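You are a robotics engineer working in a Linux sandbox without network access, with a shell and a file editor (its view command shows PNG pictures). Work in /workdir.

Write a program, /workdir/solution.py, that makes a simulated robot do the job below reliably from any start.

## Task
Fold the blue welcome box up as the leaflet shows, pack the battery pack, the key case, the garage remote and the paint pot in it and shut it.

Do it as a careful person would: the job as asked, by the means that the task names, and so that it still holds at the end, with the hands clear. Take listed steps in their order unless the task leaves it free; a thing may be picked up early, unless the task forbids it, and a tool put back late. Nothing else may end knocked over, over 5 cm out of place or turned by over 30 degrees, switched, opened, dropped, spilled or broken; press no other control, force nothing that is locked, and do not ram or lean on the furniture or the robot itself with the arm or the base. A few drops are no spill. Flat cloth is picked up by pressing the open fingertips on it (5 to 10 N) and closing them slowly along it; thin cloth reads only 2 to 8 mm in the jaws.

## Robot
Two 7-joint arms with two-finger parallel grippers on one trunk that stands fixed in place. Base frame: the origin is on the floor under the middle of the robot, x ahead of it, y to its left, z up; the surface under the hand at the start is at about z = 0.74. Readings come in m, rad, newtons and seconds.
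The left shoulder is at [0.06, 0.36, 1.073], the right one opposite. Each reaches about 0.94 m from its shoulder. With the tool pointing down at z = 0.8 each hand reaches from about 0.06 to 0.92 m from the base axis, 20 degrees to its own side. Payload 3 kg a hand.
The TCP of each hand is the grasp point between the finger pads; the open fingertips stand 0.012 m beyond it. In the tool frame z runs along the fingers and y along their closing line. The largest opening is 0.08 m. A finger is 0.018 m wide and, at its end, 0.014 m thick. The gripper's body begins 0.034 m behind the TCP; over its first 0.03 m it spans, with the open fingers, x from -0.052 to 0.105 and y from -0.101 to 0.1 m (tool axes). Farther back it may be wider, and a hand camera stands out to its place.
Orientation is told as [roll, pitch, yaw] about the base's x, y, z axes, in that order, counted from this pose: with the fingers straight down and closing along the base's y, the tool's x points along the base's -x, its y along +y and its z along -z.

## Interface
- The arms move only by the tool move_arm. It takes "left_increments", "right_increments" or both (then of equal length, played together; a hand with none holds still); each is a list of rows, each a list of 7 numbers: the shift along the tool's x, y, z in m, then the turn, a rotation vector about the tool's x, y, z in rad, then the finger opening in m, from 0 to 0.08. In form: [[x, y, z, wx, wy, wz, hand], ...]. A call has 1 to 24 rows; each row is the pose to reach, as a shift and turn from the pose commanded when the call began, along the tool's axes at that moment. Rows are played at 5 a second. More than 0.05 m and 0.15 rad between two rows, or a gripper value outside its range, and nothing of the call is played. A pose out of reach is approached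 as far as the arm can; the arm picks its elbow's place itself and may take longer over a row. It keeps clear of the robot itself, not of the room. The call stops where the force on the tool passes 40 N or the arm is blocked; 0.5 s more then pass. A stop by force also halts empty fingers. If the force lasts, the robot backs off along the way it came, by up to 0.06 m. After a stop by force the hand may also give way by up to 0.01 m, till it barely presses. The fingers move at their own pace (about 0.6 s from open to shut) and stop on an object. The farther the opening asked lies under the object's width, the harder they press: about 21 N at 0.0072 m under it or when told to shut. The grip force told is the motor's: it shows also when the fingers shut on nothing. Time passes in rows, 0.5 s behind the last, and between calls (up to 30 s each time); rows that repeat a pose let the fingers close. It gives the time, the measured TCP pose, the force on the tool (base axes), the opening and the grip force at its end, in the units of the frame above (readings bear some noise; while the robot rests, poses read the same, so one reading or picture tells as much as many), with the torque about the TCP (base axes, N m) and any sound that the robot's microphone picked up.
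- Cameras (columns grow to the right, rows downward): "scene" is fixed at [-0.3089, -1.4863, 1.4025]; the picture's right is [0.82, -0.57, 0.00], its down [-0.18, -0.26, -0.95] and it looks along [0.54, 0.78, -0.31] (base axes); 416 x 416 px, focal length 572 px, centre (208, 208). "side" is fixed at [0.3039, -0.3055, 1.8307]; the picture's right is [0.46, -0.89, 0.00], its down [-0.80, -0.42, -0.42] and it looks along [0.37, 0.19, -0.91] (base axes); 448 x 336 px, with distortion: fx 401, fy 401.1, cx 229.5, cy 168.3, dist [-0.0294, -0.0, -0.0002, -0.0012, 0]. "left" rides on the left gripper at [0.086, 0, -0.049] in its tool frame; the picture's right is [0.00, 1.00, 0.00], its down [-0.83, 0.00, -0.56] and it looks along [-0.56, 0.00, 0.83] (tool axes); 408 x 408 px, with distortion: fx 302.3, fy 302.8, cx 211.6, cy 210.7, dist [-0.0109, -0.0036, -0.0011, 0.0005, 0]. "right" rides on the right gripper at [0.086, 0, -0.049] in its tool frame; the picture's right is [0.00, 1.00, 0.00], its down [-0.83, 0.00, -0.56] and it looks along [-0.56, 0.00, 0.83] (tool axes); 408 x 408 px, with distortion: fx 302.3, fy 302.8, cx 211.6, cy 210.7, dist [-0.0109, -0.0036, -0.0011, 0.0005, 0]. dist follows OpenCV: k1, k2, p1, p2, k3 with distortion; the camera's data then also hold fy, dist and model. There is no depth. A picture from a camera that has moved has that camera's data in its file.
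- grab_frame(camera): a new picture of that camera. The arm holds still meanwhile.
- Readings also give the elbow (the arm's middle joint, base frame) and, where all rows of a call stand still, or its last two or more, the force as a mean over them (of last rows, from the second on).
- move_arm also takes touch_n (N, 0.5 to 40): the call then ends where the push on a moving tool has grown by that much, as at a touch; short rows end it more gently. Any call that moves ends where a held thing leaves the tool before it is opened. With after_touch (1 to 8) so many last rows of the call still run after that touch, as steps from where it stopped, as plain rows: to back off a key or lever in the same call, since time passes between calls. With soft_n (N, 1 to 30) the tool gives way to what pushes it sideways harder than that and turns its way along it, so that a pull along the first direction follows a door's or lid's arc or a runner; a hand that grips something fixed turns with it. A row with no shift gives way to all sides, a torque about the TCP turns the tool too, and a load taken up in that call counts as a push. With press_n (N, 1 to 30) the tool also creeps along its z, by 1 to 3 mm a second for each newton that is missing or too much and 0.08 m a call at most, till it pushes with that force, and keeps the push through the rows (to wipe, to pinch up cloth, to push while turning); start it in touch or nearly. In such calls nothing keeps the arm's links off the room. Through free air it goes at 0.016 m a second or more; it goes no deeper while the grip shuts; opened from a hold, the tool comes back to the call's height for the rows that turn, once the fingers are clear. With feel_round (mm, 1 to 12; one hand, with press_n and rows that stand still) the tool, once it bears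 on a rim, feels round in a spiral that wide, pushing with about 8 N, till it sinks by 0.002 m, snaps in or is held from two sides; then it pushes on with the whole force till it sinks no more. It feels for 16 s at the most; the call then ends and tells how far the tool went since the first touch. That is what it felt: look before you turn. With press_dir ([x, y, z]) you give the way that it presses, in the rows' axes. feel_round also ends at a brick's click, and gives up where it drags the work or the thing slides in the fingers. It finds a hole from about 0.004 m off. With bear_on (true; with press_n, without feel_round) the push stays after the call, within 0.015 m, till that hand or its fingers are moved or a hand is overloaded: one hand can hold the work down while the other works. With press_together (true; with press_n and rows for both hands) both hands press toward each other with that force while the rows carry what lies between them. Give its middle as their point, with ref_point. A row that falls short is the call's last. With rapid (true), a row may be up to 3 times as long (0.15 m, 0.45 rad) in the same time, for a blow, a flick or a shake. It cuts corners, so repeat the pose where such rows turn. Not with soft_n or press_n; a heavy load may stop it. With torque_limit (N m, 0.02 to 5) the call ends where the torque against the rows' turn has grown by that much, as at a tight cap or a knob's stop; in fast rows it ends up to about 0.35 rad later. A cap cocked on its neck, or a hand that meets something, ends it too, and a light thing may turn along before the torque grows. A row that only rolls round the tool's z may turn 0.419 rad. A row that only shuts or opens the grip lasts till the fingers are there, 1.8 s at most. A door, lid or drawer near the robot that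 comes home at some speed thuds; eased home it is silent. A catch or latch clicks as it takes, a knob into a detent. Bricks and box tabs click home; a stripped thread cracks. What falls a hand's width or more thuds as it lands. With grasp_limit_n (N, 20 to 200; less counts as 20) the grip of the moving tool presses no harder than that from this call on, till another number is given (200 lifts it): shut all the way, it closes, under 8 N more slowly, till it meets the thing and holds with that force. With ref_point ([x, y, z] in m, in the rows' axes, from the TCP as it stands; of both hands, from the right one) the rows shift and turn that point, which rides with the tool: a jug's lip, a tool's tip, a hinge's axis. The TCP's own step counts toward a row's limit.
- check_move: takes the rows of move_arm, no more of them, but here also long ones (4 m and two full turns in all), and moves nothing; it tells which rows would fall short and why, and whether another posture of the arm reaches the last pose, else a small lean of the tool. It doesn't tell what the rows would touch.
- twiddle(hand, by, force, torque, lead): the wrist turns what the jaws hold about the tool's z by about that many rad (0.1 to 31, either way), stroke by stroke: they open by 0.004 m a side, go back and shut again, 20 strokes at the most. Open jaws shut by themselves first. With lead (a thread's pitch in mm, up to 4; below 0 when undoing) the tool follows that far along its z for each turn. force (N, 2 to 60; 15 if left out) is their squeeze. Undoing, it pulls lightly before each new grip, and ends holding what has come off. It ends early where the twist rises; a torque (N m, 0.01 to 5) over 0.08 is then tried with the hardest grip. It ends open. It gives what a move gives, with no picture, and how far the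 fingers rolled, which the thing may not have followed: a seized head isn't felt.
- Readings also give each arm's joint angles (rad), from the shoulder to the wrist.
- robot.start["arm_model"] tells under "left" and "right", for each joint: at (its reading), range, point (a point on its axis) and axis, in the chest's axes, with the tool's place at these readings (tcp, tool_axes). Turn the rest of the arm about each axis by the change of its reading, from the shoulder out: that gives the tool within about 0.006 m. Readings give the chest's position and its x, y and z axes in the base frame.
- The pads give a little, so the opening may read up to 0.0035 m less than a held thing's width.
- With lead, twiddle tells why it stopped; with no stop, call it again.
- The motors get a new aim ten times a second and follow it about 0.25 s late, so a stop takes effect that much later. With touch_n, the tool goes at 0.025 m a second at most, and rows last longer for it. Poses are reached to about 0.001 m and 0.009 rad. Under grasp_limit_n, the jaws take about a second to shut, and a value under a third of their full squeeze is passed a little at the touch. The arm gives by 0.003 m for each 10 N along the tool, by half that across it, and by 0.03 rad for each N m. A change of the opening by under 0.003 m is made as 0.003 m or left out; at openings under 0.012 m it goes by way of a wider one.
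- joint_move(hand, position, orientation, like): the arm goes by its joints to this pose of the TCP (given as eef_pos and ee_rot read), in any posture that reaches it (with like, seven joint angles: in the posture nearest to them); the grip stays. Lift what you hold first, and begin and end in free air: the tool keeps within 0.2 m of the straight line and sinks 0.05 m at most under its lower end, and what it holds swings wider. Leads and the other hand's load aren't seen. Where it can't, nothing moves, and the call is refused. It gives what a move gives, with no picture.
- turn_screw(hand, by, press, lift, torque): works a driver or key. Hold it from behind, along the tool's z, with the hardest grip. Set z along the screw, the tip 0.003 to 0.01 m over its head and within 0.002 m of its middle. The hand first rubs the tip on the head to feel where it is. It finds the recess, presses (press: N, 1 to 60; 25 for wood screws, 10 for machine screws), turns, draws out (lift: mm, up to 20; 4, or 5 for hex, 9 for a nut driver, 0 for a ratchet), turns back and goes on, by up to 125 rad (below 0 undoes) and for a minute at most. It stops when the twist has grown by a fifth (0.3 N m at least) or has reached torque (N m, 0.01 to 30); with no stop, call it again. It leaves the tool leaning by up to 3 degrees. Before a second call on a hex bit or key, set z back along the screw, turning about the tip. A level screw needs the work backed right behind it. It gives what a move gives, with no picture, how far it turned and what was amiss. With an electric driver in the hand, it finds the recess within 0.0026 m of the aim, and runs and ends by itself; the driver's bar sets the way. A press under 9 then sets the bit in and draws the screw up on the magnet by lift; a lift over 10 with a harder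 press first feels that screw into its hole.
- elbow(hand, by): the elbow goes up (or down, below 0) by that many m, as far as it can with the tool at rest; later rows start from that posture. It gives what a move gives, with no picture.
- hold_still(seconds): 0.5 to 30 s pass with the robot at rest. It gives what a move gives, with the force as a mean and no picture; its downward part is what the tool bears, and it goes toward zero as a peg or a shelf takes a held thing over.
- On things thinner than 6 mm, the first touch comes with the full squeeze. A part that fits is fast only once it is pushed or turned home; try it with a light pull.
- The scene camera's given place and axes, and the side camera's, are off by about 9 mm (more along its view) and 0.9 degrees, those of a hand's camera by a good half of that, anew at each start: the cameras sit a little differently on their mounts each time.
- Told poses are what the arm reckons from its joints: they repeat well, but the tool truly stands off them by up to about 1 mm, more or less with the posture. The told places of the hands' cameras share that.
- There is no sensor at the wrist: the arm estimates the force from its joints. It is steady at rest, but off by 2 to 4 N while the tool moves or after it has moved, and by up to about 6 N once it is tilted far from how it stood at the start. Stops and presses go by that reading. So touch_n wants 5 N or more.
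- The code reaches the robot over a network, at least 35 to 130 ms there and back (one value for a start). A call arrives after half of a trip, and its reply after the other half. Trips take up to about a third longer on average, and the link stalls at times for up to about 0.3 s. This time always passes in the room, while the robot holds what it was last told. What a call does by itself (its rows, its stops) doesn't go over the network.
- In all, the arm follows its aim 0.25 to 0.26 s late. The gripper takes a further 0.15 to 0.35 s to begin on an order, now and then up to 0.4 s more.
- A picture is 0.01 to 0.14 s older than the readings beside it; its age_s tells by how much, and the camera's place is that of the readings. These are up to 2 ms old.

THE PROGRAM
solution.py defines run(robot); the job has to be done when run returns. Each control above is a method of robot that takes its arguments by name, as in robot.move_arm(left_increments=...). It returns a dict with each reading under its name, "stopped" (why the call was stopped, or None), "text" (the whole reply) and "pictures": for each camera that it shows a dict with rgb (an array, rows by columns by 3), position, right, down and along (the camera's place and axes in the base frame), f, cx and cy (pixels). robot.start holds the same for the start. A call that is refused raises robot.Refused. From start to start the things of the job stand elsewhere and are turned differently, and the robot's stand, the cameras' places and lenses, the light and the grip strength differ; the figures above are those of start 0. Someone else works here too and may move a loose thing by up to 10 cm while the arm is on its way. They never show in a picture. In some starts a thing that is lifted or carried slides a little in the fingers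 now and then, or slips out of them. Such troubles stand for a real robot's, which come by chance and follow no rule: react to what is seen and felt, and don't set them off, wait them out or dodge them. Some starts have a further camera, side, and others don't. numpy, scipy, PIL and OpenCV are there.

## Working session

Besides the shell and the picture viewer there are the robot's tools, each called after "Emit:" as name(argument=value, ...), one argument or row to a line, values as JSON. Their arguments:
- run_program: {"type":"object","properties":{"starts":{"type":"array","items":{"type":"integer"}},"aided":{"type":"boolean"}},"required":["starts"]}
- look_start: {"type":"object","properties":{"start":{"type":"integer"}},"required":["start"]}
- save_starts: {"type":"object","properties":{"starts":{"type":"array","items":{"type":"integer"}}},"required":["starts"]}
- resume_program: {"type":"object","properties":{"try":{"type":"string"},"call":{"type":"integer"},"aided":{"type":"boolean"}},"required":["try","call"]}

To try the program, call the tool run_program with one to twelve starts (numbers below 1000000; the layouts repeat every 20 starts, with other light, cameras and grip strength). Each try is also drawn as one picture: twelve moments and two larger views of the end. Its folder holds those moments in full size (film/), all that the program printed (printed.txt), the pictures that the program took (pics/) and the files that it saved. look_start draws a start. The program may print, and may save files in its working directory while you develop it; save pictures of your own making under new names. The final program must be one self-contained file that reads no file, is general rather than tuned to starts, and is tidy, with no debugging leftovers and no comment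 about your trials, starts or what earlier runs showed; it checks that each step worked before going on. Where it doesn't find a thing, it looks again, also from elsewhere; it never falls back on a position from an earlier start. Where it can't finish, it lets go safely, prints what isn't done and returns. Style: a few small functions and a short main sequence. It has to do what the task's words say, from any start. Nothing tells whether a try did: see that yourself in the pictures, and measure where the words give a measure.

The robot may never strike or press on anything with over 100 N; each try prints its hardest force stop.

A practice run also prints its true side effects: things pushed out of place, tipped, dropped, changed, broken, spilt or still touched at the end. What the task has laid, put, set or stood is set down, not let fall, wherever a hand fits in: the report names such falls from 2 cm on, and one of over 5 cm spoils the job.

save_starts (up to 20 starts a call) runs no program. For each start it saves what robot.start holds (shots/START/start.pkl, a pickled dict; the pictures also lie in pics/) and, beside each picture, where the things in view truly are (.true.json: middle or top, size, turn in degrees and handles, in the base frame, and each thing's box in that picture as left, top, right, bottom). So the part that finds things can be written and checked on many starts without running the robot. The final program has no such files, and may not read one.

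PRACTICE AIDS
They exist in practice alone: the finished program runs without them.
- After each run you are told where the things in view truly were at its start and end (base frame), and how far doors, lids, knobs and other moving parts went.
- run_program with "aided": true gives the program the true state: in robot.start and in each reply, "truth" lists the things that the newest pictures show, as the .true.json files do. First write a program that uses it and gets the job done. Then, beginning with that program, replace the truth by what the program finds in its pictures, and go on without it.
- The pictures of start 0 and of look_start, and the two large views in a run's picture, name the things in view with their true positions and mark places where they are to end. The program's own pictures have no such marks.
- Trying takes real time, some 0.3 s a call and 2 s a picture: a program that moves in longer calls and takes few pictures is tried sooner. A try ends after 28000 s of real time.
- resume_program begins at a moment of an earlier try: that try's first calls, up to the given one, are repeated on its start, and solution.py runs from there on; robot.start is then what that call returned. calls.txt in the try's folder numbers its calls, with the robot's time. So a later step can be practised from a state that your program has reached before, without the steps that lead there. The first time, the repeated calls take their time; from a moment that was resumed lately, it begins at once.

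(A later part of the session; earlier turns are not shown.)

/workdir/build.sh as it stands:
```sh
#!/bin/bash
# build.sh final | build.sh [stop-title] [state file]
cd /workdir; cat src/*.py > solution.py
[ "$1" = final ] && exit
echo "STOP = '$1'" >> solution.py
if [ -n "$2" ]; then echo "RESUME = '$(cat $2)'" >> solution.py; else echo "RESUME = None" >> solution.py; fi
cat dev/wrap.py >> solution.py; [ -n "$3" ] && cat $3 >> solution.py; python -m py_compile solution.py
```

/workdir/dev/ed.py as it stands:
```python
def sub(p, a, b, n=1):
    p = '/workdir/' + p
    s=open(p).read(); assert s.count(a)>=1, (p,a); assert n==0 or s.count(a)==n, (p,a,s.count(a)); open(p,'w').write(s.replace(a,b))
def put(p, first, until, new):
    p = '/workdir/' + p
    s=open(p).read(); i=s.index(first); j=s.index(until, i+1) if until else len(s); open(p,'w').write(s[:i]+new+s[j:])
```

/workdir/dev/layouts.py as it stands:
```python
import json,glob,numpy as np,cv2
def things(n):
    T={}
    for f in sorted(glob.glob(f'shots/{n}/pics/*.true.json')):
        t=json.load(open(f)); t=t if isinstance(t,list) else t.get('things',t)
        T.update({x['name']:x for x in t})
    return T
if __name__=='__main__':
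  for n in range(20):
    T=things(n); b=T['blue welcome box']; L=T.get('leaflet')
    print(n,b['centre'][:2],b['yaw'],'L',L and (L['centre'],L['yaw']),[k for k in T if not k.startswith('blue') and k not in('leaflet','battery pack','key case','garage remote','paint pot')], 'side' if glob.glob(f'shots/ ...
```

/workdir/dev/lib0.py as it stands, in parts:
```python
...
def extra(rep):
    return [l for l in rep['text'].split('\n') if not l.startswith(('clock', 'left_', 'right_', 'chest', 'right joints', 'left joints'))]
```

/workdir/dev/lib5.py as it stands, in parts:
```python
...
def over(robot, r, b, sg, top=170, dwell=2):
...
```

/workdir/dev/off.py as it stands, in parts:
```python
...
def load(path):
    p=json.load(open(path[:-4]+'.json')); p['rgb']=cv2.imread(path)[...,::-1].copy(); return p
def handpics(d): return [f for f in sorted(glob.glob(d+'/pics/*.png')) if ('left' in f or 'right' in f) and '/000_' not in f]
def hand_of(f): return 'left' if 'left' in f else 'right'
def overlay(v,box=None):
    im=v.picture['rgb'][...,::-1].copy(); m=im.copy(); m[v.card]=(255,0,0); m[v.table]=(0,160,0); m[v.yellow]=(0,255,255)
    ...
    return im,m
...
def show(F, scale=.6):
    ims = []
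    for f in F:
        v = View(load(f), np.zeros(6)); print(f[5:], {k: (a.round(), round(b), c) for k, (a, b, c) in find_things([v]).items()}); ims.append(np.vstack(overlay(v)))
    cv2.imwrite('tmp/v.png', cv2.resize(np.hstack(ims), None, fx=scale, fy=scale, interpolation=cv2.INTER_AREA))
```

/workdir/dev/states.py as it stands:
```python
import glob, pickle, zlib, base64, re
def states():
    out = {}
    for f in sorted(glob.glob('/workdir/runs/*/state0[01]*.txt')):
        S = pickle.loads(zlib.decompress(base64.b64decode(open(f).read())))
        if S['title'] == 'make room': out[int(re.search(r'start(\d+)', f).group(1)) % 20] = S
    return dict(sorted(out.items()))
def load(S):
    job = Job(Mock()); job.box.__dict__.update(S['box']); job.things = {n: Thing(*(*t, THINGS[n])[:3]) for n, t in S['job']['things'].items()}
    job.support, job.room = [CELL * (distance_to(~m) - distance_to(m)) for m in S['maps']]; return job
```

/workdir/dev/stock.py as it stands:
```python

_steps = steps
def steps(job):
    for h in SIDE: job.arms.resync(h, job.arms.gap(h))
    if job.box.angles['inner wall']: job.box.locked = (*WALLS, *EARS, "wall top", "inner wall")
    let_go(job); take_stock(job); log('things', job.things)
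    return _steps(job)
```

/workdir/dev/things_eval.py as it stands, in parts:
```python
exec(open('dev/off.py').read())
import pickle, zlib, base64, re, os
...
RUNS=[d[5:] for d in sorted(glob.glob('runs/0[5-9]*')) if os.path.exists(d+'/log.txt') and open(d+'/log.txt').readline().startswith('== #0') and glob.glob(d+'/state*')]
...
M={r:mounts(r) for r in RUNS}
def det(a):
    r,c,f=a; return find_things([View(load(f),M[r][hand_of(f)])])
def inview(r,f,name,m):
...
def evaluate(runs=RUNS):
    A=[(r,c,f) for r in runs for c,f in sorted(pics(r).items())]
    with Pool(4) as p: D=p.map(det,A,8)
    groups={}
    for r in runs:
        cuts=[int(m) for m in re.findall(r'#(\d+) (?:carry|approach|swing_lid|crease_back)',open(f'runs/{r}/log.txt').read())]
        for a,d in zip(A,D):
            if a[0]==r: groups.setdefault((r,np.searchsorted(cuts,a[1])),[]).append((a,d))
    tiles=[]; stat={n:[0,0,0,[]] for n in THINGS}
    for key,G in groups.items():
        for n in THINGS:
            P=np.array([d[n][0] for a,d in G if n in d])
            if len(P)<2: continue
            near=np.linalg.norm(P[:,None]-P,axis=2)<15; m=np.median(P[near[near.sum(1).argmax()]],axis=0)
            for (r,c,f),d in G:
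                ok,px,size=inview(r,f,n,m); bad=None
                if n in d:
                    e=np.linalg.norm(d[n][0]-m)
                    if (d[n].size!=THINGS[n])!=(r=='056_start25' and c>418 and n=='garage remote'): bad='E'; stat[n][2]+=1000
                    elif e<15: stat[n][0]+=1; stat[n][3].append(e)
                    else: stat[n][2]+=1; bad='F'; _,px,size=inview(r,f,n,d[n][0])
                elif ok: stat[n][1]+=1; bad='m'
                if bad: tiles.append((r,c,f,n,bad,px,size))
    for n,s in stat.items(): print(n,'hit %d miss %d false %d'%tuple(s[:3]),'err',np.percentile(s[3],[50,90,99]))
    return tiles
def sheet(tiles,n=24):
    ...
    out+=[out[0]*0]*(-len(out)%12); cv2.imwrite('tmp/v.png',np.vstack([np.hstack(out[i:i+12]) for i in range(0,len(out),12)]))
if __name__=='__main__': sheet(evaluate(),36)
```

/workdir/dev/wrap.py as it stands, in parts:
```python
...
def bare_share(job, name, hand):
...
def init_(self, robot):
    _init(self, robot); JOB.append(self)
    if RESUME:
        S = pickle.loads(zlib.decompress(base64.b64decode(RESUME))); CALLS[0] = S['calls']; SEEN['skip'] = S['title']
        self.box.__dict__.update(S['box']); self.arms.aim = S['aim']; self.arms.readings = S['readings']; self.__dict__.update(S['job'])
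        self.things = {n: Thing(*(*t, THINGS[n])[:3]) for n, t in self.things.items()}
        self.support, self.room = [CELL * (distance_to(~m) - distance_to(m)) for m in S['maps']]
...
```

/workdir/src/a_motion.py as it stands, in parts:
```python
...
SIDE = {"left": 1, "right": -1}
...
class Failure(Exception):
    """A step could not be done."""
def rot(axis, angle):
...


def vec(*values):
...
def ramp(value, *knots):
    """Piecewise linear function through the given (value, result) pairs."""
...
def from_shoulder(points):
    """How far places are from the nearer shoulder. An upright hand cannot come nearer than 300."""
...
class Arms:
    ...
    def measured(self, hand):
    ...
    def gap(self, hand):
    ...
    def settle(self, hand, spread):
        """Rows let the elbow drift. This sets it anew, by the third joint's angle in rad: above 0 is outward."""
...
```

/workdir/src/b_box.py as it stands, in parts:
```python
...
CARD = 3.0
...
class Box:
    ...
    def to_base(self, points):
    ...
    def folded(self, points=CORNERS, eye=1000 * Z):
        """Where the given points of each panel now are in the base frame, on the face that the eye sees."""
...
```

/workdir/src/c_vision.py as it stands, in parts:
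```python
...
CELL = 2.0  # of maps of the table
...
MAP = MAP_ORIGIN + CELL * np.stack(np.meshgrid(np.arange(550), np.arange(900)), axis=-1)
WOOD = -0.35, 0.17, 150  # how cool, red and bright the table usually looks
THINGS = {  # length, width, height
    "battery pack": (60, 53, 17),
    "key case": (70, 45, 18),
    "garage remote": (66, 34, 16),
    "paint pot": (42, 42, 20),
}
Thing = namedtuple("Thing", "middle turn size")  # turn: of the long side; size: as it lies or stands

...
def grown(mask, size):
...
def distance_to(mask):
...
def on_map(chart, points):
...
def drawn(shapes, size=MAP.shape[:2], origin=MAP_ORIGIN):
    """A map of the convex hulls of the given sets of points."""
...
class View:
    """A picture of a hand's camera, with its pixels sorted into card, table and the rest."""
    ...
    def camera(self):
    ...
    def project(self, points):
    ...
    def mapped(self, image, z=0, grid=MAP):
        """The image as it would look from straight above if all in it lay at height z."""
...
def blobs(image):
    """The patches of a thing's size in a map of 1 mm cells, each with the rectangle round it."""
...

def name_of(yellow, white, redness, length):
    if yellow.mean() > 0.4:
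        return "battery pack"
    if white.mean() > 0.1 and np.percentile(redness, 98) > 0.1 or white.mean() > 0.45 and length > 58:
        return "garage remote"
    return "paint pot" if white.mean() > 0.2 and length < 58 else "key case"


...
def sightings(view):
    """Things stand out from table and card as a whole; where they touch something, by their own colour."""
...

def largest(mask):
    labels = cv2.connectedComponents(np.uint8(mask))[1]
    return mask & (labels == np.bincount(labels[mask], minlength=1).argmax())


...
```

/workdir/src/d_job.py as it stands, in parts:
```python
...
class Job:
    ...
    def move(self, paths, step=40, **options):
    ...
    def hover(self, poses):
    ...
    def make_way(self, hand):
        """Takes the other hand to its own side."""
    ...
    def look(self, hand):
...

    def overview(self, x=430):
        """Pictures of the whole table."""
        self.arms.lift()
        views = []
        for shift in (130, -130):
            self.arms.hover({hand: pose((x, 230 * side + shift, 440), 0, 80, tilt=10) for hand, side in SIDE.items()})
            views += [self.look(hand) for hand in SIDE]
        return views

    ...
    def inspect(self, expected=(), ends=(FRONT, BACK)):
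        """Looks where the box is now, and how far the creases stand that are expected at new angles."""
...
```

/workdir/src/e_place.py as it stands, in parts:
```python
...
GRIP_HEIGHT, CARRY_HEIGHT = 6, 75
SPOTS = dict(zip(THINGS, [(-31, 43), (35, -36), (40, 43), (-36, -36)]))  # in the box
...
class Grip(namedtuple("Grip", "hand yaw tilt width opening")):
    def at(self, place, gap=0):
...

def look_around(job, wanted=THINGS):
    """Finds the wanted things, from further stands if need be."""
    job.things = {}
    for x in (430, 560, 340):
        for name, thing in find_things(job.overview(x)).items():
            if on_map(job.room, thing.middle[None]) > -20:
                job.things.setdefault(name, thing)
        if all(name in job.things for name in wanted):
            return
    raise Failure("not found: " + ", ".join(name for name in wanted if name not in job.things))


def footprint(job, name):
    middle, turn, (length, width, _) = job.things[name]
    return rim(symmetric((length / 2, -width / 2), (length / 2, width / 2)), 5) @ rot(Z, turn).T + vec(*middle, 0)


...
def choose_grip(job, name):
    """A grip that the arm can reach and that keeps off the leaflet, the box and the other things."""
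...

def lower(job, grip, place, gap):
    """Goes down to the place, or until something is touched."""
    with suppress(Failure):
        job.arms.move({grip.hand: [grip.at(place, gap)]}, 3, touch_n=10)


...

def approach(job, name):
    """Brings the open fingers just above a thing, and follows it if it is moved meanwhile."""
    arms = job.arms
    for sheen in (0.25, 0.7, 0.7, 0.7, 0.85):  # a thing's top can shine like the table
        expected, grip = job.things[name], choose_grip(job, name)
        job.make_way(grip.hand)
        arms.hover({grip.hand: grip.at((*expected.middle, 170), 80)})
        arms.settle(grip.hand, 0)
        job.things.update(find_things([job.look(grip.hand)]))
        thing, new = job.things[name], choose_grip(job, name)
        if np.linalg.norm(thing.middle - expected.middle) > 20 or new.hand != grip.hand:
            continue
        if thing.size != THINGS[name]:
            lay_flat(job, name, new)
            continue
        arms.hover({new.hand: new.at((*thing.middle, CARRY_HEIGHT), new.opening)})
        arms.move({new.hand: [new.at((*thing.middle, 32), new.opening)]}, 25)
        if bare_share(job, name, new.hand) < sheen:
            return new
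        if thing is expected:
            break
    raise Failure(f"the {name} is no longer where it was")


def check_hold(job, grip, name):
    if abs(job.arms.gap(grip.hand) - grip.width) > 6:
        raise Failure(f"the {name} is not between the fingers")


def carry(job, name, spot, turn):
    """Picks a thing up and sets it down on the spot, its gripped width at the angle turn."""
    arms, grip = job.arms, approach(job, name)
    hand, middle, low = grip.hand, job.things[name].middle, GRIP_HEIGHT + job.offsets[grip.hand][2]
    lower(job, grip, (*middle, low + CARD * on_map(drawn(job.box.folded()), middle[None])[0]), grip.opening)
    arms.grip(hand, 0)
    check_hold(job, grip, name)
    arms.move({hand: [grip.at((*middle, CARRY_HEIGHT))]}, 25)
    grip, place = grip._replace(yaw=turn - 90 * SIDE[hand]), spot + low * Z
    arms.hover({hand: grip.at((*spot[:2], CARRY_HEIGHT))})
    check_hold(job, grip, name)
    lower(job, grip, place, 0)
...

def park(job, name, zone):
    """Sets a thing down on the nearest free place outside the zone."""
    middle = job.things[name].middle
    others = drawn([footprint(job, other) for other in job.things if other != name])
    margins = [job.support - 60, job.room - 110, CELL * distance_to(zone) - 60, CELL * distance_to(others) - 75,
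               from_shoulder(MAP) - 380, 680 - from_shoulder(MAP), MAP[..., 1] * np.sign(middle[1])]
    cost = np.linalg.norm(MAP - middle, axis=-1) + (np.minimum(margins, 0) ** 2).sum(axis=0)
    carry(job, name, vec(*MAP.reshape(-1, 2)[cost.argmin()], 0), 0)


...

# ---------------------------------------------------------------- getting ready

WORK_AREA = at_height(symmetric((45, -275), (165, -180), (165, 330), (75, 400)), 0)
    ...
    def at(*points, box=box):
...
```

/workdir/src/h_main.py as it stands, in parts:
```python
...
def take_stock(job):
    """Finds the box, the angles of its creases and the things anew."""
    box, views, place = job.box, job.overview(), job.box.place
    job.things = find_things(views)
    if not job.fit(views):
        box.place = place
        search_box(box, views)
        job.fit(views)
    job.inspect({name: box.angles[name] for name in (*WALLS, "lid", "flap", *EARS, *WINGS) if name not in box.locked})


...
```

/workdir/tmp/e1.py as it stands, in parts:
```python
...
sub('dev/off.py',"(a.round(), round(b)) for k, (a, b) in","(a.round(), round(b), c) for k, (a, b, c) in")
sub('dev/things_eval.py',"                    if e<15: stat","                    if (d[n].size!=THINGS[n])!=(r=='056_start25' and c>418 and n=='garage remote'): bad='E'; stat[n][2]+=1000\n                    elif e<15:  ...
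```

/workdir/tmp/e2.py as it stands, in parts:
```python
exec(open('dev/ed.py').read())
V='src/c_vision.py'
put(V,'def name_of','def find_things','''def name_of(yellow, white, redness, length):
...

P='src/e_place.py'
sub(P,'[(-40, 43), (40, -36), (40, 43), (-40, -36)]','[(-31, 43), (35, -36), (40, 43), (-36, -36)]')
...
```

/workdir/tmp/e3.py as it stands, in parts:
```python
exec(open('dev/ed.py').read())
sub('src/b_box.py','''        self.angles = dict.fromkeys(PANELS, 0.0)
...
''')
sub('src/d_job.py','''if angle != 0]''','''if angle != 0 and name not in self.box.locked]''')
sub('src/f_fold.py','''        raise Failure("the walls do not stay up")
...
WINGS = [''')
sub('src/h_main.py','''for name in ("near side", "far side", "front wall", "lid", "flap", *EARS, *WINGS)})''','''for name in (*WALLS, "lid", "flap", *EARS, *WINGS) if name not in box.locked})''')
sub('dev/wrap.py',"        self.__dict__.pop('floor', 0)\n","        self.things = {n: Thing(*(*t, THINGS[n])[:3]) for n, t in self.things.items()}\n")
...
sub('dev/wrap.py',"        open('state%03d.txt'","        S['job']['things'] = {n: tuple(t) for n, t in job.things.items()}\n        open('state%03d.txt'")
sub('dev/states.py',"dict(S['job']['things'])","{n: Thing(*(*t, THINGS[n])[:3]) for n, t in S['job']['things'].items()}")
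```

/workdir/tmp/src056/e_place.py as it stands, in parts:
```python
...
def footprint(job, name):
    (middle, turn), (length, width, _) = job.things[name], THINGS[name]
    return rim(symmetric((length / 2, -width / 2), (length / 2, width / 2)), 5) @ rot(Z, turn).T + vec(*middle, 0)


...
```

```bash
cd /workdir && cat > tmp/a1.py <<'E'
exec(open('dev/off.py').read())
F=sorted(handpics('runs/058_start25'),key=lambda f:int(f.split('/')[-1].split('_')[0])); out=[]
_st=stances
def stances(colours,middle,sides,turn,slant):
    R=list(_st(colours,middle,sides,turn,slant)); ROW.append((middle,sides,turn,slant,colours[1].mean(),R)); return R
seen=set()
for f in F:
    ROW=[]; v=View(load(f),np.zeros(6)); list(sightings(v))
    for m,s,t,sl,w,R in ROW:
        if (m[1]<-200 or R[0][1]=='garage remote'):
            key=tuple((m//25))+tuple((sl//.15))
            if key in seen: continue
            seen.add(key); print(len(out),f[-14:-4],m.round(),s.round(),'%.0f'%((t+90*s.argmax())%180),sl.round(1),'w%.2f'%w,R[0][1][:3],'%.0f %.0f'%(R[0][0],R[1][0]))
            p=v.project(vec(*m,11)); k=int(min(400,np.linalg.norm(v.project(vec(*m,11)+60*v.camera()[1][:,0])-p)*2))
            im=np.vstack([cv2.resize(cv2.getRectSubPix(i,(k,k),tuple(map(float,p))),(80,80),interpolation=cv2.INTER_CUBIC) for i in overlay(v)]); cv2.putText(im,str(len(out)),(1,92),0,.4,(255,255,255)); out.append(im)
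out+=[out[0]*0]*(-len(out)%14); cv2.imwrite('tmp/v.png',np.vstack([np.hstack(out[i:i+14]) for i in range(0,len(out),14)]))
E
OMP_NUM_THREADS=1 python3 tmp/a1.py
```

```text
0 /473_right [ 559. -313.] [24. 83.] 114 [ 0.4 -0.4] w0.50 gar 13 7
1 /473_right [ 889. -513.] [114.  36.] 90 [ 1.  -0.8] w0.00 key 32 25
2 s/475_left [869. 496.] [98. 32.] 32 [1.  0.8] w0.98 gar 15 16
3 s/475_left [ 863. -293.] [ 30. 114.] 146 [ 1.  -0.8] w0.98 gar 31 16
4 /476_right [ 556. -304.] [30. 72.] 111 [0.4 0.1] w0.43 gar 9 9
5 /476_right [ 812. -622.] [124.  16.] 0 [ 0.9 -0.5] w0.95 gar 46 37
6 /476_right [ 457. -624.] [ 13. 101.] 0 [ 0.2 -0.5] w0.95 gar 32 33
7 /476_right [ 893. -684.] [55. 25.] 90 [ 1.  -0.6] w0.93 pai 35 36
8 /476_right [ 887. -770.] [ 37. 114.] 90 [ 1.  -0.8] w0.00 key 32 24
9 /492_right [ 560. -291.] [21. 84.] 111 [-0.1  0.4] w0.87 gar 14 11
10 /499_right [ 544. -297.] [21. 83.] 111 [-0.1  0.4] w0.84 gar 14 10
11 /506_right [ 526. -304.] [21. 84.] 112 [-0.1  0.4] w0.85 gar 14 11
12 /514_right [ 510. -311.] [21. 84.] 112 [-0.1  0.4] w0.84 gar 14 11
13 /521_right [ 492. -317.] [21. 84.] 112 [-0.1  0.4] w0.85 gar 14 11
14 /528_right [ 469. -349.] [21. 83.] 112 [ 0.2 -0.5] w0.57 gar 13 8
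15 /531_right [ 468. -341.] [25. 72.] 113 [0.2 0. ] w0.55 gar 12 8
16 /547_right [ 474. -325.] [21. 84.] 113 [-0.1  0.4] w0.87 gar 14 10
17 /547_right [ 474. -325.] [18. 82.] 113 [-0.1  0.4] w0.99 gar 16 8
18 /561_right [ 439. -340.] [21. 84.] 114 [-0.1  0.4] w0.85 gar 14 11
19 /569_right [ 421. -347.] [19. 81.] 114 [-0.1  0.4] w0.99 gar 16 8
20 /576_right [ 404. -353.] [19. 82.] 113 [-0.1  0.4] w0.99 gar 15 9
21 /579_right [ 399. -329.] [ 24. 130.] 112 [-0.3  1.2] w0.99 gar 47 32
22 /589_right [ 388. -374.] [18. 67.] 113 [ 0.1 -0. ] w0.97 gar 17 5
23 /604_right [1018. -506.] [113.  36.] 90 [ 1.  -0.8] w0.00 key 31 26
24 s/606_left [1002.  496.] [99. 31.] 35 [1.  0.8] w0.98 gar 16 18
25 /607_right [ 994. -621.] [18. 81.] 0 [ 1.  -0.5] w0.96 gar 23 18
26 /607_right [ 859. -622.] [ 16. 100.] 0 [ 0.7 -0.5] w0.96 gar 25 19
27 /607_right [ 504. -625.] [ 14. 178.] 0 [ 0.  -0.5] w0.93 gar 112 115
28 /607_right [1016. -773.] [117.  37.] 90 [ 1.  -0.8] w0.00 key 35 24
29 /610_right [ 797. -513.] [115.  38.] 90 [ 1.  -0.8] w0.00 key 33 23
30 s/612_left [782. 496.] [98. 31.] 34 [1.  0.8] w0.98 gar 15 16
31 s/612_left [ 781. -295.] [ 31. 103.] 145 [ 1.  -0.8] w0.97 gar 20 17
32 /613_right [ 353. -581.] [31. 51.] 0 [ 0.2 -0.4] w0.95 pai 18 8
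33 /613_right [ 762. -621.] [ 16. 109.] 178 [ 1.  -0.5] w0.96 gar 30 19
34 /613_right [ 798. -772.] [116.  37.] 90 [ 1.  -0.8] w0.00 key 34 24
35 s/642_left [574. -40.] [67. 44.] 90 [ 0.6 -0.3] w0.46 gar 3 15
36 /643_right [ 416. -624.] [13. 97.] 177 [ 0.3 -0.5] w0.92 gar 27 26
```

View /workdir/tmp/v.png

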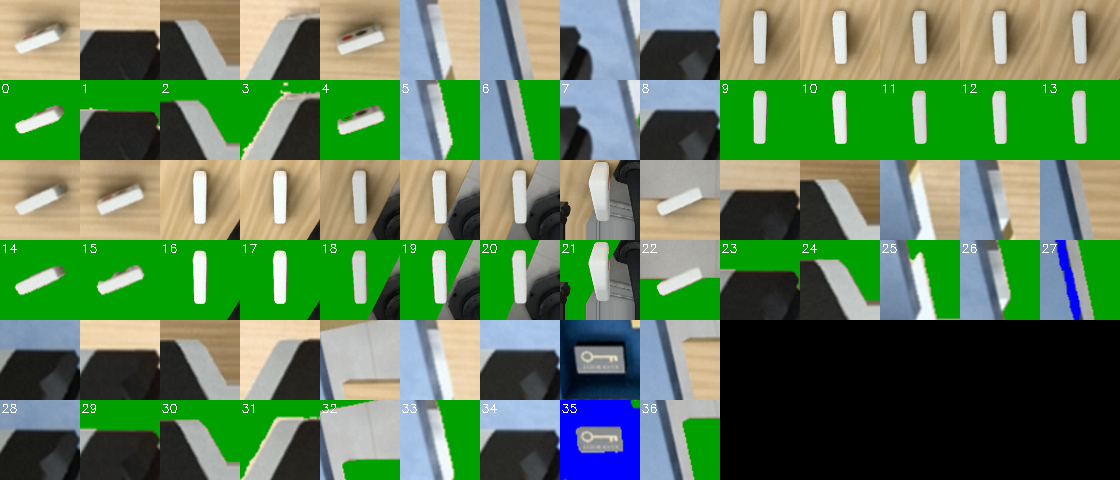

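```bash
cd /workdir
cat > tmp/e4.py <<'E'
exec(open('dev/ed.py').read())
V='src/c_vision.py'
sub(V,'''Thing = namedtuple("Thing", "middle turn size")  # turn: of the long side; size: as it lies or stands''','''Thing = namedtuple("Thing", "middle turn")  # turn: the direction of the long side''')
put(V,'def name_of','def largest','''def name_of(yellow, white, redness, sides):
    if yellow.mean() > 0.4:
        return "battery pack"
    if white.mean() > 0.1 and np.percentile(redness, 98) > 0.1:
        return "garage remote"
    if max(sides) < 56:
        return "paint pot" if white.mean() > 0.2 else "key case"
    return "garage remote" if white.mean() > ramp(min(sides), (28, 0.45), (32, 0.8)) else "key case"


def stances(eye, colours, middle, sides, turn):
    """Takes an outline for a thing that lies flat or stands on its edge, and tells the misfit of each."""
    def base(height):
        bottom, top = (outline * (eye[2] - z) / (eye[2] - LEVEL) for z in (2, height - 1))
        low, high = np.maximum(bottom, top)[0], np.minimum(bottom, top)[1]
        return high - low, eye[:2] + axes @ (low + high) / 2

    axes = rot(Z, turn)[:2, :2]
    outline = (middle - eye[:2]) @ axes + np.outer((-0.5, 0.5), sides)
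    name = name_of(*colours, base(18)[0])
    length, width, height = THINGS[name]
    for across, up, rarity in ((width, height, 0), (height, width, 5)):
        size, place = base(up)
        yield rarity + np.abs(np.sort(size) - (across, length)).max(), name, Thing(place, turn + 90 * size.argmax())


def sightings(view):
    """Things stand out from table and card as a whole; where they touch something, by their own colour."""
    eye, rest = view.camera()[0], ~view.wood & ~view.card
    grid = eye[:2] + np.stack(np.meshgrid(*2 * [np.arange(-550, 550)]), axis=-1)
    layers = np.dstack([view.redness, rest, ~view.card, view.yellow, rest & view.white, rest & view.dark, rest | True])
    redness, rest, no_card, yellow, white, dark, shown = np.moveaxis(view.mapped(layers, LEVEL, grid), -1, 0)
    for image, doubt in ((rest, 0), (no_card, 0), (yellow, 0), (white, 6), (dark, 6)):
        for blob, cell, sides, turn in blobs(image + 1 - shown):
            middle, colours = grid[0, 0] + cell, (yellow[blob], white[blob], redness[blob])
            slant = np.linalg.norm(middle - eye[:2]) / eye[2]
            for misfit, name, thing in stances(eye, colours, middle, sides, turn):
                if misfit < 12 and rest[grown(blob, 15) & ~blob].mean() < 0.35:
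                    yield doubt + misfit + 10 * slant, name, thing


def find_things(views, ground):
    """The surest sighting of each thing on the mapped ground, by its name."""
    things = {}
    for _, name, thing in sorted((seen for view in views for seen in sightings(view)), key=lambda seen: seen[0]):
        apart = all(np.linalg.norm(thing.middle - other.middle) > 25 for other in things.values())
        if apart and on_map(ground, thing.middle[None]):
            things.setdefault(name, thing)
    return things


''')
sub(V,'''THINGS = {  #''','''LEVEL = 11  # at which the outlines of things are mapped
THINGS = {  #''')
sub('src/d_job.py','''    def overview(self''','''    def find(self, views):
        return find_things(views, np.minimum(self.support, self.room) > -20)

    def overview(self''')
P='src/e_place.py'
put(P,'def look_around','def footprint','''def look_around(job, wanted=THINGS):
    """Finds the wanted things, from further stands if need be."""
    job.things = {}
    for x in (430, 560, 340):
        job.things = {**job.find(job.overview(x)), **job.things}
        if all(name in job.things for name in wanted):
            return
    raise Failure("not found: " + ", ".join(name for name in wanted if name not in job.things))


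''')
sub(P,'middle, turn, (length, width, _) = job.things[name]','(middle, turn), (length, width, _) = job.things[name], THINGS[name]',2)
put(P,'def lower','# ---------------------------------------------------------------- getting','''def approach(job, name):
    """Brings the open fingers just above a thing, and follows it if it is moved meanwhile."""
    arms = job.arms
    for sheen in (0.25, 0.7, 0.7, 0.7, 0.85):  # a thing's top can shine like the table
        expected, grip = job.things[name], choose_grip(job, name)
        job.make_way(grip.hand)
        arms.hover({grip.hand: grip.at((*expected.middle, 170), 80)})
        arms.settle(grip.hand, 0)
        job.things.update(job.find([job.look(grip.hand)]))
        thing, new = job.things[name], choose_grip(job, name)
        if np.linalg.norm(thing.middle - expected.middle) < 20 and new.hand == grip.hand:
            arms.hover({new.hand: new.at((*thing.middle, CARRY_HEIGHT), new.opening)})
            arms.move({new.hand: [new.at((*thing.middle, 32), new.opening)]}, 25)
            if bare_share(job, name, new.hand) < sheen:
                return new
            if thing is expected:
                break
    raise Failure(f"the {name} is no longer where it was")


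def lower(job, grip, place, gap):
    """Goes down to the place, or until something is touched."""
    with suppress(Failure):
        job.arms.move({grip.hand: [grip.at(place + job.offsets[grip.hand] * Z, gap)]}, 3, touch_n=10)


def check_hold(job, name, grip):
    if abs(job.arms.gap(grip.hand) - grip.width) > 6:
        raise Failure(f"the {name} is not between the fingers")


def pick_up(job, name):
    arms, grip = job.arms, approach(job, name)
    middle = job.things[name].middle
    on_card = on_map(drawn(job.box.folded()), middle[None])[0]
    lower(job, grip, (*middle, GRIP_HEIGHT + CARD * on_card), grip.opening)
    arms.grip(grip.hand, 0)
    grip = grip._replace(width=min(THINGS[name], key=lambda size: abs(size - 1 - arms.gap(grip.hand))))
    check_hold(job, name, grip)
    arms.move({grip.hand: [grip.at((*middle, CARRY_HEIGHT))]}, 25)
    return grip


def lay_flat(job, name, grip, spot):
    """Takes a thing that stands on its edge by the top and leans it over. Tells where it then lies."""
    _, height, width = THINGS[name]
    edge = spot + width / 2 * X

    def leant(angle, gap, back=0):
        place, axes, _ = grip.at((-width / 2, 0, height - 11 + back))
        return edge + rot(Y, angle) @ place, rot(Y, angle) @ axes, gap

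    for path in ([leant(0, width + 7)], [leant(0, 0)], [leant(0, 0, 2), leant(31, 0, 2)],
                 [leant(31, width + 10, 2)], [leant(31, width + 10, 25), leant(0, width + 10, 40)]):
        job.arms.move({grip.hand: path}, 6)
    return edge + height / 2 * X


def set_down(job, name, grip, spot, turn):
    """Carries the held thing to the spot, with its gripped width at the angle turn, and lets it go there."""
    arms, hand, grip = job.arms, grip.hand, grip._replace(yaw=turn - 90 * SIDE[grip.hand])
    arms.hover({hand: grip.at((*spot[:2], CARRY_HEIGHT))})
    check_hold(job, name, grip)
    lower(job, grip, spot + GRIP_HEIGHT * Z, 0)
    check_hold(job, name, grip)
    if arms.measured(hand)[0][2] > spot[2] + GRIP_HEIGHT + 10:
        raise Failure(f"the {name} has not come down in its place")
    arms.grip(hand, grip.width + 7)
    if grip.width < THINGS[name][1]:
        spot = lay_flat(job, name, grip, spot)
    arms.move({hand: [grip.at((*spot[:2], 85), grip.width + 7)]})
    job.things[name] = Thing(spot[:2], turn + 90 * (grip.width <= THINGS[name][1]))
    if bare_share(job, name, hand) > 0.8:
        raise Failure(f"the {name} is not to be seen where it was set down")


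def park(job, name, grip, zone):
    """Sets the held thing down on the nearest free place outside the zone."""
    middle, space = job.things[name].middle, 140 if grip.width < THINGS[name][1] else 75
    others = drawn([footprint(job, other) for other in job.things if other != name])
    margins = [job.support - 60, job.room - 35 - space, CELL * distance_to(others) - space,
               CELL * distance_to(zone) + 15 - space, 150 - np.abs(from_shoulder(MAP) - 530), MAP[..., 1] * SIDE[grip.hand]]
    cost = np.linalg.norm(MAP - middle, axis=-1) + (np.minimum(margins, 0) ** 2).sum(axis=0)
    set_down(job, name, grip, vec(*MAP.reshape(-1, 2)[cost.argmin()], 0), 0)


def pack(job, name):
    """Only an upright grip across a thing's width fits into the box. In any other, the thing is set down anew."""
    if name not in job.things:
        look_around(job, [name])
    job.inspect()
    for _ in range(3):
        grip = pick_up(job, name)
        if grip.tilt == 0 and grip.width == THINGS[name][1]:
            return set_down(job, name, grip, job.box.to_base(vec(*SPOTS[name], CARD)), job.box.place[2])
        park(job, name, grip, drawn([job.box.to_base(WORK_AREA)]))
    raise Failure(f"the {name} cannot be gripped squarely")


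''')
sub(P,'job.things = find_things(views)','job.things = job.find(views)')
sub(P,'park(job, name, zone)','park(job, name, pick_up(job, name), zone)')
sub('src/h_main.py','job.things = find_things(views)','job.things = job.find(views)')
sub('dev/wrap.py',"Thing(*(*t, THINGS[n])[:3])","Thing(*t[:2])")
sub('dev/states.py',"Thing(*(*t, THINGS[n])[:3])","Thing(*t[:2])")
sub('dev/off.py',"(a.round(), round(b), c) for k, (a, b, c) in find_things([v])","(a.round(), round(b)) for k, (a, b) in find_things([v], MAP[..., 0] > 0)")
sub('dev/things_eval.py',"M[r][hand_of(f)])])","M[r][hand_of(f)])],G_[r])")
sub('dev/things_eval.py',"def det(a)","G_={r:grown(np.minimum(*pickle.loads(zlib.decompress(base64.b64decode(open(sorted(glob.glob(f'runs/{r}/state*'))[0]).read())))['maps']),21) for r in RUNS}\ndef det(a)")
sub('dev/things_eval.py',"                    if (d[n].size!=THINGS[n])!=(r=='056_start25' and c>418 and n=='garage remote'): bad='E'; stat[n][2]+=1000\n                    elif e<15: stat","                    if e<15: stat")
E
python3 tmp/e4.py && OMP_NUM_THREADS=1 python3 dev/things_eval.py; ./build.sh 'crease the back' runs/056_start25/state406.txt dev/stock.py
```

```text
battery pack hit 275 miss 2 false 4 err [0.74 5.46 9.61]
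key case hit 203 miss 17 false 4 err [ 0.67  2.36 10.72]
garage remote hit 224 miss 14 false 6 err [0.68 1.83 2.76]
paint pot hit 140 miss 0 false 0 err [0.49 1.12 2.28]
29 distinct
```

Emit:
resume_program(
  try="056_start25",
  call=420,
  aided=true,
)

```text
start 25: the program ran to its end; ended at 784 s after 100 calls; force stops 0; side effects: none; picture: runs/059_start25/film.png
truly, at the start (base frame, m): blue welcome box middle [0.638, -0.042, 0.741], turned 10.0 degrees; battery pack middle [0.665, 0.384, 0.748], turned 23.0 degrees; blue welcome box inside top [0.637, -0.04, 0.743], turned 10.0 degrees; key case middle [0.592, -0.341, 0.749], turned 4.0 degrees; garage remote middle [0.588, -0.478, 0.748], turned -136.0 degrees; paint pot middle [0.553, 0.383, 0.75], turned -10.0 degrees; blue welcome box lid middle [0.597, 0.191, 0.741], turned to 0.0 degrees (shut 90.0, open 0.0); blue welcome box left lid wing middle [0.492, 0.176, 0.741], turned to 0.0 degrees (shut 90.0, open 0.0); blue welcome box back wall middle [0.617, 0.077, 0.741], turned to -0.0 degrees (shut 90.0, open 0.0); blue welcome box lid flap middle [0.578, 0.3, 0.741], turned to 0.0 degrees (shut 90.0, open 0.0); blue welcome box left back ear middle [0.503, 0.057, 0.741], turned to 0.0 degrees (shut 90.0, open 0.0); blue welcome box right lid wing middle [0.701, 0.212, 0.741], turned to 0.0 degrees (shut 90.0, open 0.0); blue welcome box left front ear middle [0.545, -0.182, 0.741], turned to -0.0 degrees (shut 90.0, open 0.0); blue welcome box right back ear middle [0.731, 0.096, 0.741], turned to 0.0 degrees (shut 90.0, open 0.0); blue welcome box wall top middle [0.663, -0.188, 0.741], turned to -0.0 degrees (shut 90.0, open 0.0); blue welcome box inner wall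 middle [0.667, -0.214, 0.741], turned to 0.0 degrees (shut 90.0, open 0.0)
truly, at the end (base frame, m): blue welcome box middle [0.53, -0.001, 0.741], turned 1.0 degrees; battery pack middle [0.492, 0.043, 0.751], turned 92.0 degrees; blue welcome box inside top [0.53, 0.001, 0.743], turned 1.0 degrees; key case middle [0.572, -0.037, 0.752], turned 90.0 degrees; garage remote middle [0.569, 0.043, 0.751], turned -179.0 degrees; paint pot middle [0.497, -0.035, 0.753], turned -9.0 degrees; blue welcome box wall top middle [0.531, -0.094, 0.79], turned to 85.0 degrees (shut 90.0, open 0.0); blue welcome box left front ear middle [0.468, -0.095, 0.766], turned to 89.8 degrees (shut 90.0, open 0.0); blue welcome box inner wall middle [0.531, -0.09, 0.766], turned to 94.1 degrees (shut 90.0, open 0.0); blue welcome box left side middle [0.438, -0.002, 0.766], turned to 88.9 degrees (shut 90.0, open 0.0); blue welcome box front wall middle [0.531, -0.097, 0.766], turned to 89.4 degrees (shut 90.0, open 0.0); blue welcome box left back ear middle [0.464, 0.092, 0.766], turned to 89.2 degrees (shut 90.0, open 0.0); blue welcome box right side middle [0.622, 0.001, 0.766], turned to 88.8 degrees (shut 90.0, open 0.0); blue welcome box right back ear middle [0.594, 0.094, 0.766], turned to 88.0 degrees (shut 90.0, open 0.0); blue welcome box back wall middle [0.529, 0.12, 0.741], turned to 0.0 degrees (shut 90.0, open 0.0); blue welcome box left lid wing middle [0.44, 0.238, 0.76], turned to 90.0 degrees (shut 90.0, open 0.0)
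truly, parts that move: blue welcome box lid turns from 90 (shut) to 0 (open) degrees: 0 at the start, 0 to 0 on the way, -0 at the end; blue welcome box left lid wing turns from 90 (shut) to 0 (open) degrees: 0 at the start, 0 to 90 on the way, 90 at the end; blue welcome box back wall turns from 90 (shut) to 0 (open) degrees: -0 at the start, -0 to -0 on the way, 0 at the end; blue welcome box lid flap turns from 90 (shut) to 0 (open) degrees: 0 at the start, 0 to 58.6 on the way, 58.6 at the end; blue welcome box left back ear turns from 90 (shut) to 0 (open) degrees: 0 at the start, 0 to 89.2 on the way, 89.2 at the end; blue welcome box right lid wing turns from 90 (shut) to 0 (open) degrees: 0 at the start, 0 to 90.9 on the way, 90.9 at the end; blue welcome box left front ear turns from 90 (shut) to 0 (open) degrees: -0 at the start, -0 to 89.8 on the way, 89.8 at the end; blue welcome box right back ear turns from 90 (shut) to 0 (open) degrees: 0 at the start, 0 to 88 on the way, 88 at the end
Not done: crease the back wall, shut the lid
```

```bash
cd /workdir; grep -v FIT runs/059*/log.txt | cut -c1-150 
```

```text
  #407 hover L[-100,359,440 d-1.3,-1.2,0.5 F-1,-0,-1 g80] R[-100,-101,440 d1.7,1.1,1.7 F-0,-1,-1 g80] fw=89 iw=94 lfe=90 llw=90 ls=89 lf=59 wt=85
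  #410 hover L[-100,99,440 d-1.2,-0.3,0.4 F-1,0,-1 g80] R[-100,-361,440 d0.4,1.3,1.0 F1,3,1 g80] lbe=89
  #413 hover R[-0,-170,170 d-0.5,0.4,-0.2 F1,0,2 g80] L[0,340,170 d0.1,-0.5,-0.1 F-1,-0,-0 g80] rlw=91 rs=89 @530.1,-0.5,0.8
things {'battery pack': Thing(middle=array([492.1,  41.9]), turn=np.float64(90.0)), 'paint pot': Thing(middle=array([551. , 462.7]), turn=np.float64(9
== #418 t677 pack the garage remote off 0.0,0.3,0.0 -0.1,0.4,0.1 | before: gap 249#407 wall 466#414 j6 0.63,0.68
  #419 hover R[-0,-170,170 d-0.9,-0.1,-0.1 F-1,1,-1 g80] L[0,340,170 d0.2,0.0,-0.3 F-0,-1,-1 g80] rfe=90
  #429 approach R[20,-298,32 d-0.4,0.3,-0.4 F-1,1,1 g80]
 SEE #430 garage remote 0.79 err -0.1,0.4,20.7
  #436 approach R[20,-299,32 d-0.2,0.7,0.0 F1,0,0 g80]
 SEE #437 garage remote 0.79 err 0.0,-0.2,21.0
  #443 approach R[20,-298,32 d0.1,-0.3,0.1 F2,3,1 g80]
 SEE #444 garage remote 0.79 err -0.1,0.1,20.6
  #450 approach R[20,-298,32 d0.1,-0.4,0.0 F-0,1,1 g80]
 SEE #451 garage remote 0.79 err -0.3,0.4,20.6
  #457 approach R[20,-298,32 d-0.3,0.2,0.5 F1,2,1 g80]
 SEE #458 garage remote 0.79 err -0.0,0.2,20.6
  #459 lower R[20,-298,6 d0.6,0.2,-0.3 F-0,1,2 g80]
  #460 grip R[20,-298,6 d0.3,-0.2,-0.2 F1,0,2 g16]
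  #461 pick_up R[20,-298,75 d-0.3,-0.5,-0.3 F1,2,-1 g16]
  #463 lower R[19,-400,6 d0.1,0.0,0.7 F0,1,2 g16]
  #464 grip R[19,-400,6 d-0.1,0.1,-0.4 F-0,1,3 g22]
  #465 lay_flat R[19,-400,23 d0.4,0.0,0.4 F1,1,-1 g22]
  #466 lay_flat R[19,-400,23 d0.4,0.1,0.4 F1,1,-1 g15]
  #467 lay_flat R[33,-401,26 d0.5,-0.2,-0.1 F-1,1,0 g15]
  #468 lay_flat R[33,-401,26 d0.6,-0.4,-0.1 F-1,1,0 g26]
  #469 lay_flat R[19,-400,63 d-0.1,-0.2,-0.1 F2,0,-0 g26]
  #470 set_down R[44,-401,85 d-0.1,0.0,-0.2 F1,3,-1 g23] rbe=88
 SEE #471 garage remote 0.42 err 9.0,0.0,0.0
  #477 approach R[35,-401,32 d0.9,0.1,0.1 F0,2,1 g80]
 SEE #478 garage remote 0.00 err 0.3,-0.2,0.0
  #479 lower R[35,-401,6 d0.4,0.1,0.3 F1,1,2 g80]
  #480 grip R[35,-401,6 d0.5,0.3,-0.0 F0,1,2 g33]
  #481 pick_up R[35,-401,75 d0.1,-0.2,-0.5 F2,1,-2 g33]
  #483 lower R[40,43,9 d0.4,0.1,0.3 F-0,1,-0 g33]
  #484 grip R[40,43,9 d0.2,0.2,0.3 F1,2,1 g41]
  #485 set_down R[40,43,85 d0.0,-0.5,-0.2 F-1,1,-0 g41]
 SEE #486 garage remote 0.00 err 0.7,0.6,-0.3
== #486 t756 pack the paint pot off 0.0,0.3,0.0 -0.1,0.4,0.1 | before: gap 208#485 wall 466#420 j6 0.64,0.28
  #497 approach L[26,460,32 d0.2,0.1,-0.5 F-1,-0,1 g80]
 SEE #498 paint pot 0.08 err 0.5,-1.0,10.0
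  #499 lower L[26,460,6 d0.3,0.4,-0.1 F-2,1,0 g80]
  #500 grip L[26,460,6 d0.3,0.4,-0.1 F-2,1,0 g40]
  #501 pick_up L[26,460,75 d0.2,0.0,0.0 F0,0,-2 g40]
  #503 lower L[-36,-36,9 d1.1,0.2,2.0 F-2,1,4 g40]
  #504 grip L[-36,-36,9 d1.1,0.3,2.0 F-1,0,-0 g49]
  #505 set_down L[-36,-36,85 d-0.1,0.7,0.0 F-0,-1,-3 g49]
 SEE #506 paint pot 0.35 err -2.4,-1.2,9.7
== #506 t784 crease the back wall off 0.0,0.3,0.0 -0.1,0.4,0.1 | before: gap 171#502 wall 508#500 j6 0.28,0.67
== END #506 t784 | before: gap 0#0 wall 0#0 j6 0.00,0.00
```

```bash
cd /workdir && sed -i 's/(0.25, 0.7, 0.7, 0.7, 0.85)/(0.25, 0.7, 0.85, 0.85, 0.9)/' src/e_place.py && cat > tmp/a1.py <<'E'
__name__='x'
exec(open('dev/things_eval.py').read().replace("with Pool(4) as p: D=p.map(det,A,8)","D=list(map(det,A))"))
E
cat > tmp/a1.py <<'E'
s=open('dev/things_eval.py').read().replace("sheet(evaluate(),36)","sheet([t for t in evaluate() if t[4]=='F' or t[3]=='garage remote'],24)"); exec(s)
E
OMP_NUM_THREADS=1 python3 tmp/a1.py
```

```text
battery pack hit 275 miss 2 false 4 err [0.74 5.46 9.61]
key case hit 203 miss 17 false 4 err [ 0.67  2.36 10.72]
garage remote hit 224 miss 14 false 6 err [0.68 1.83 2.76]
paint pot hit 140 miss 0 false 0 err [0.49 1.12 2.28]
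18 distinct
```

View /workdir/tmp/v.png

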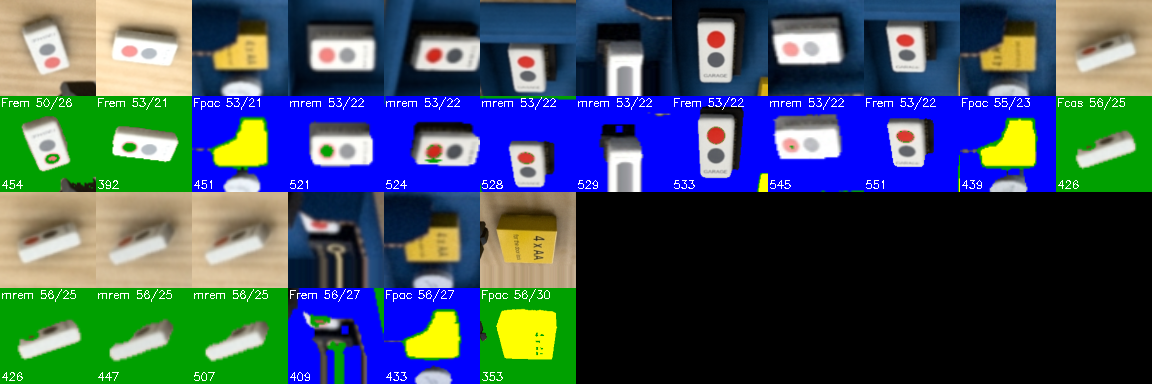

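```bash
cd /workdir && ./build.sh
```

```text
(no output)
```

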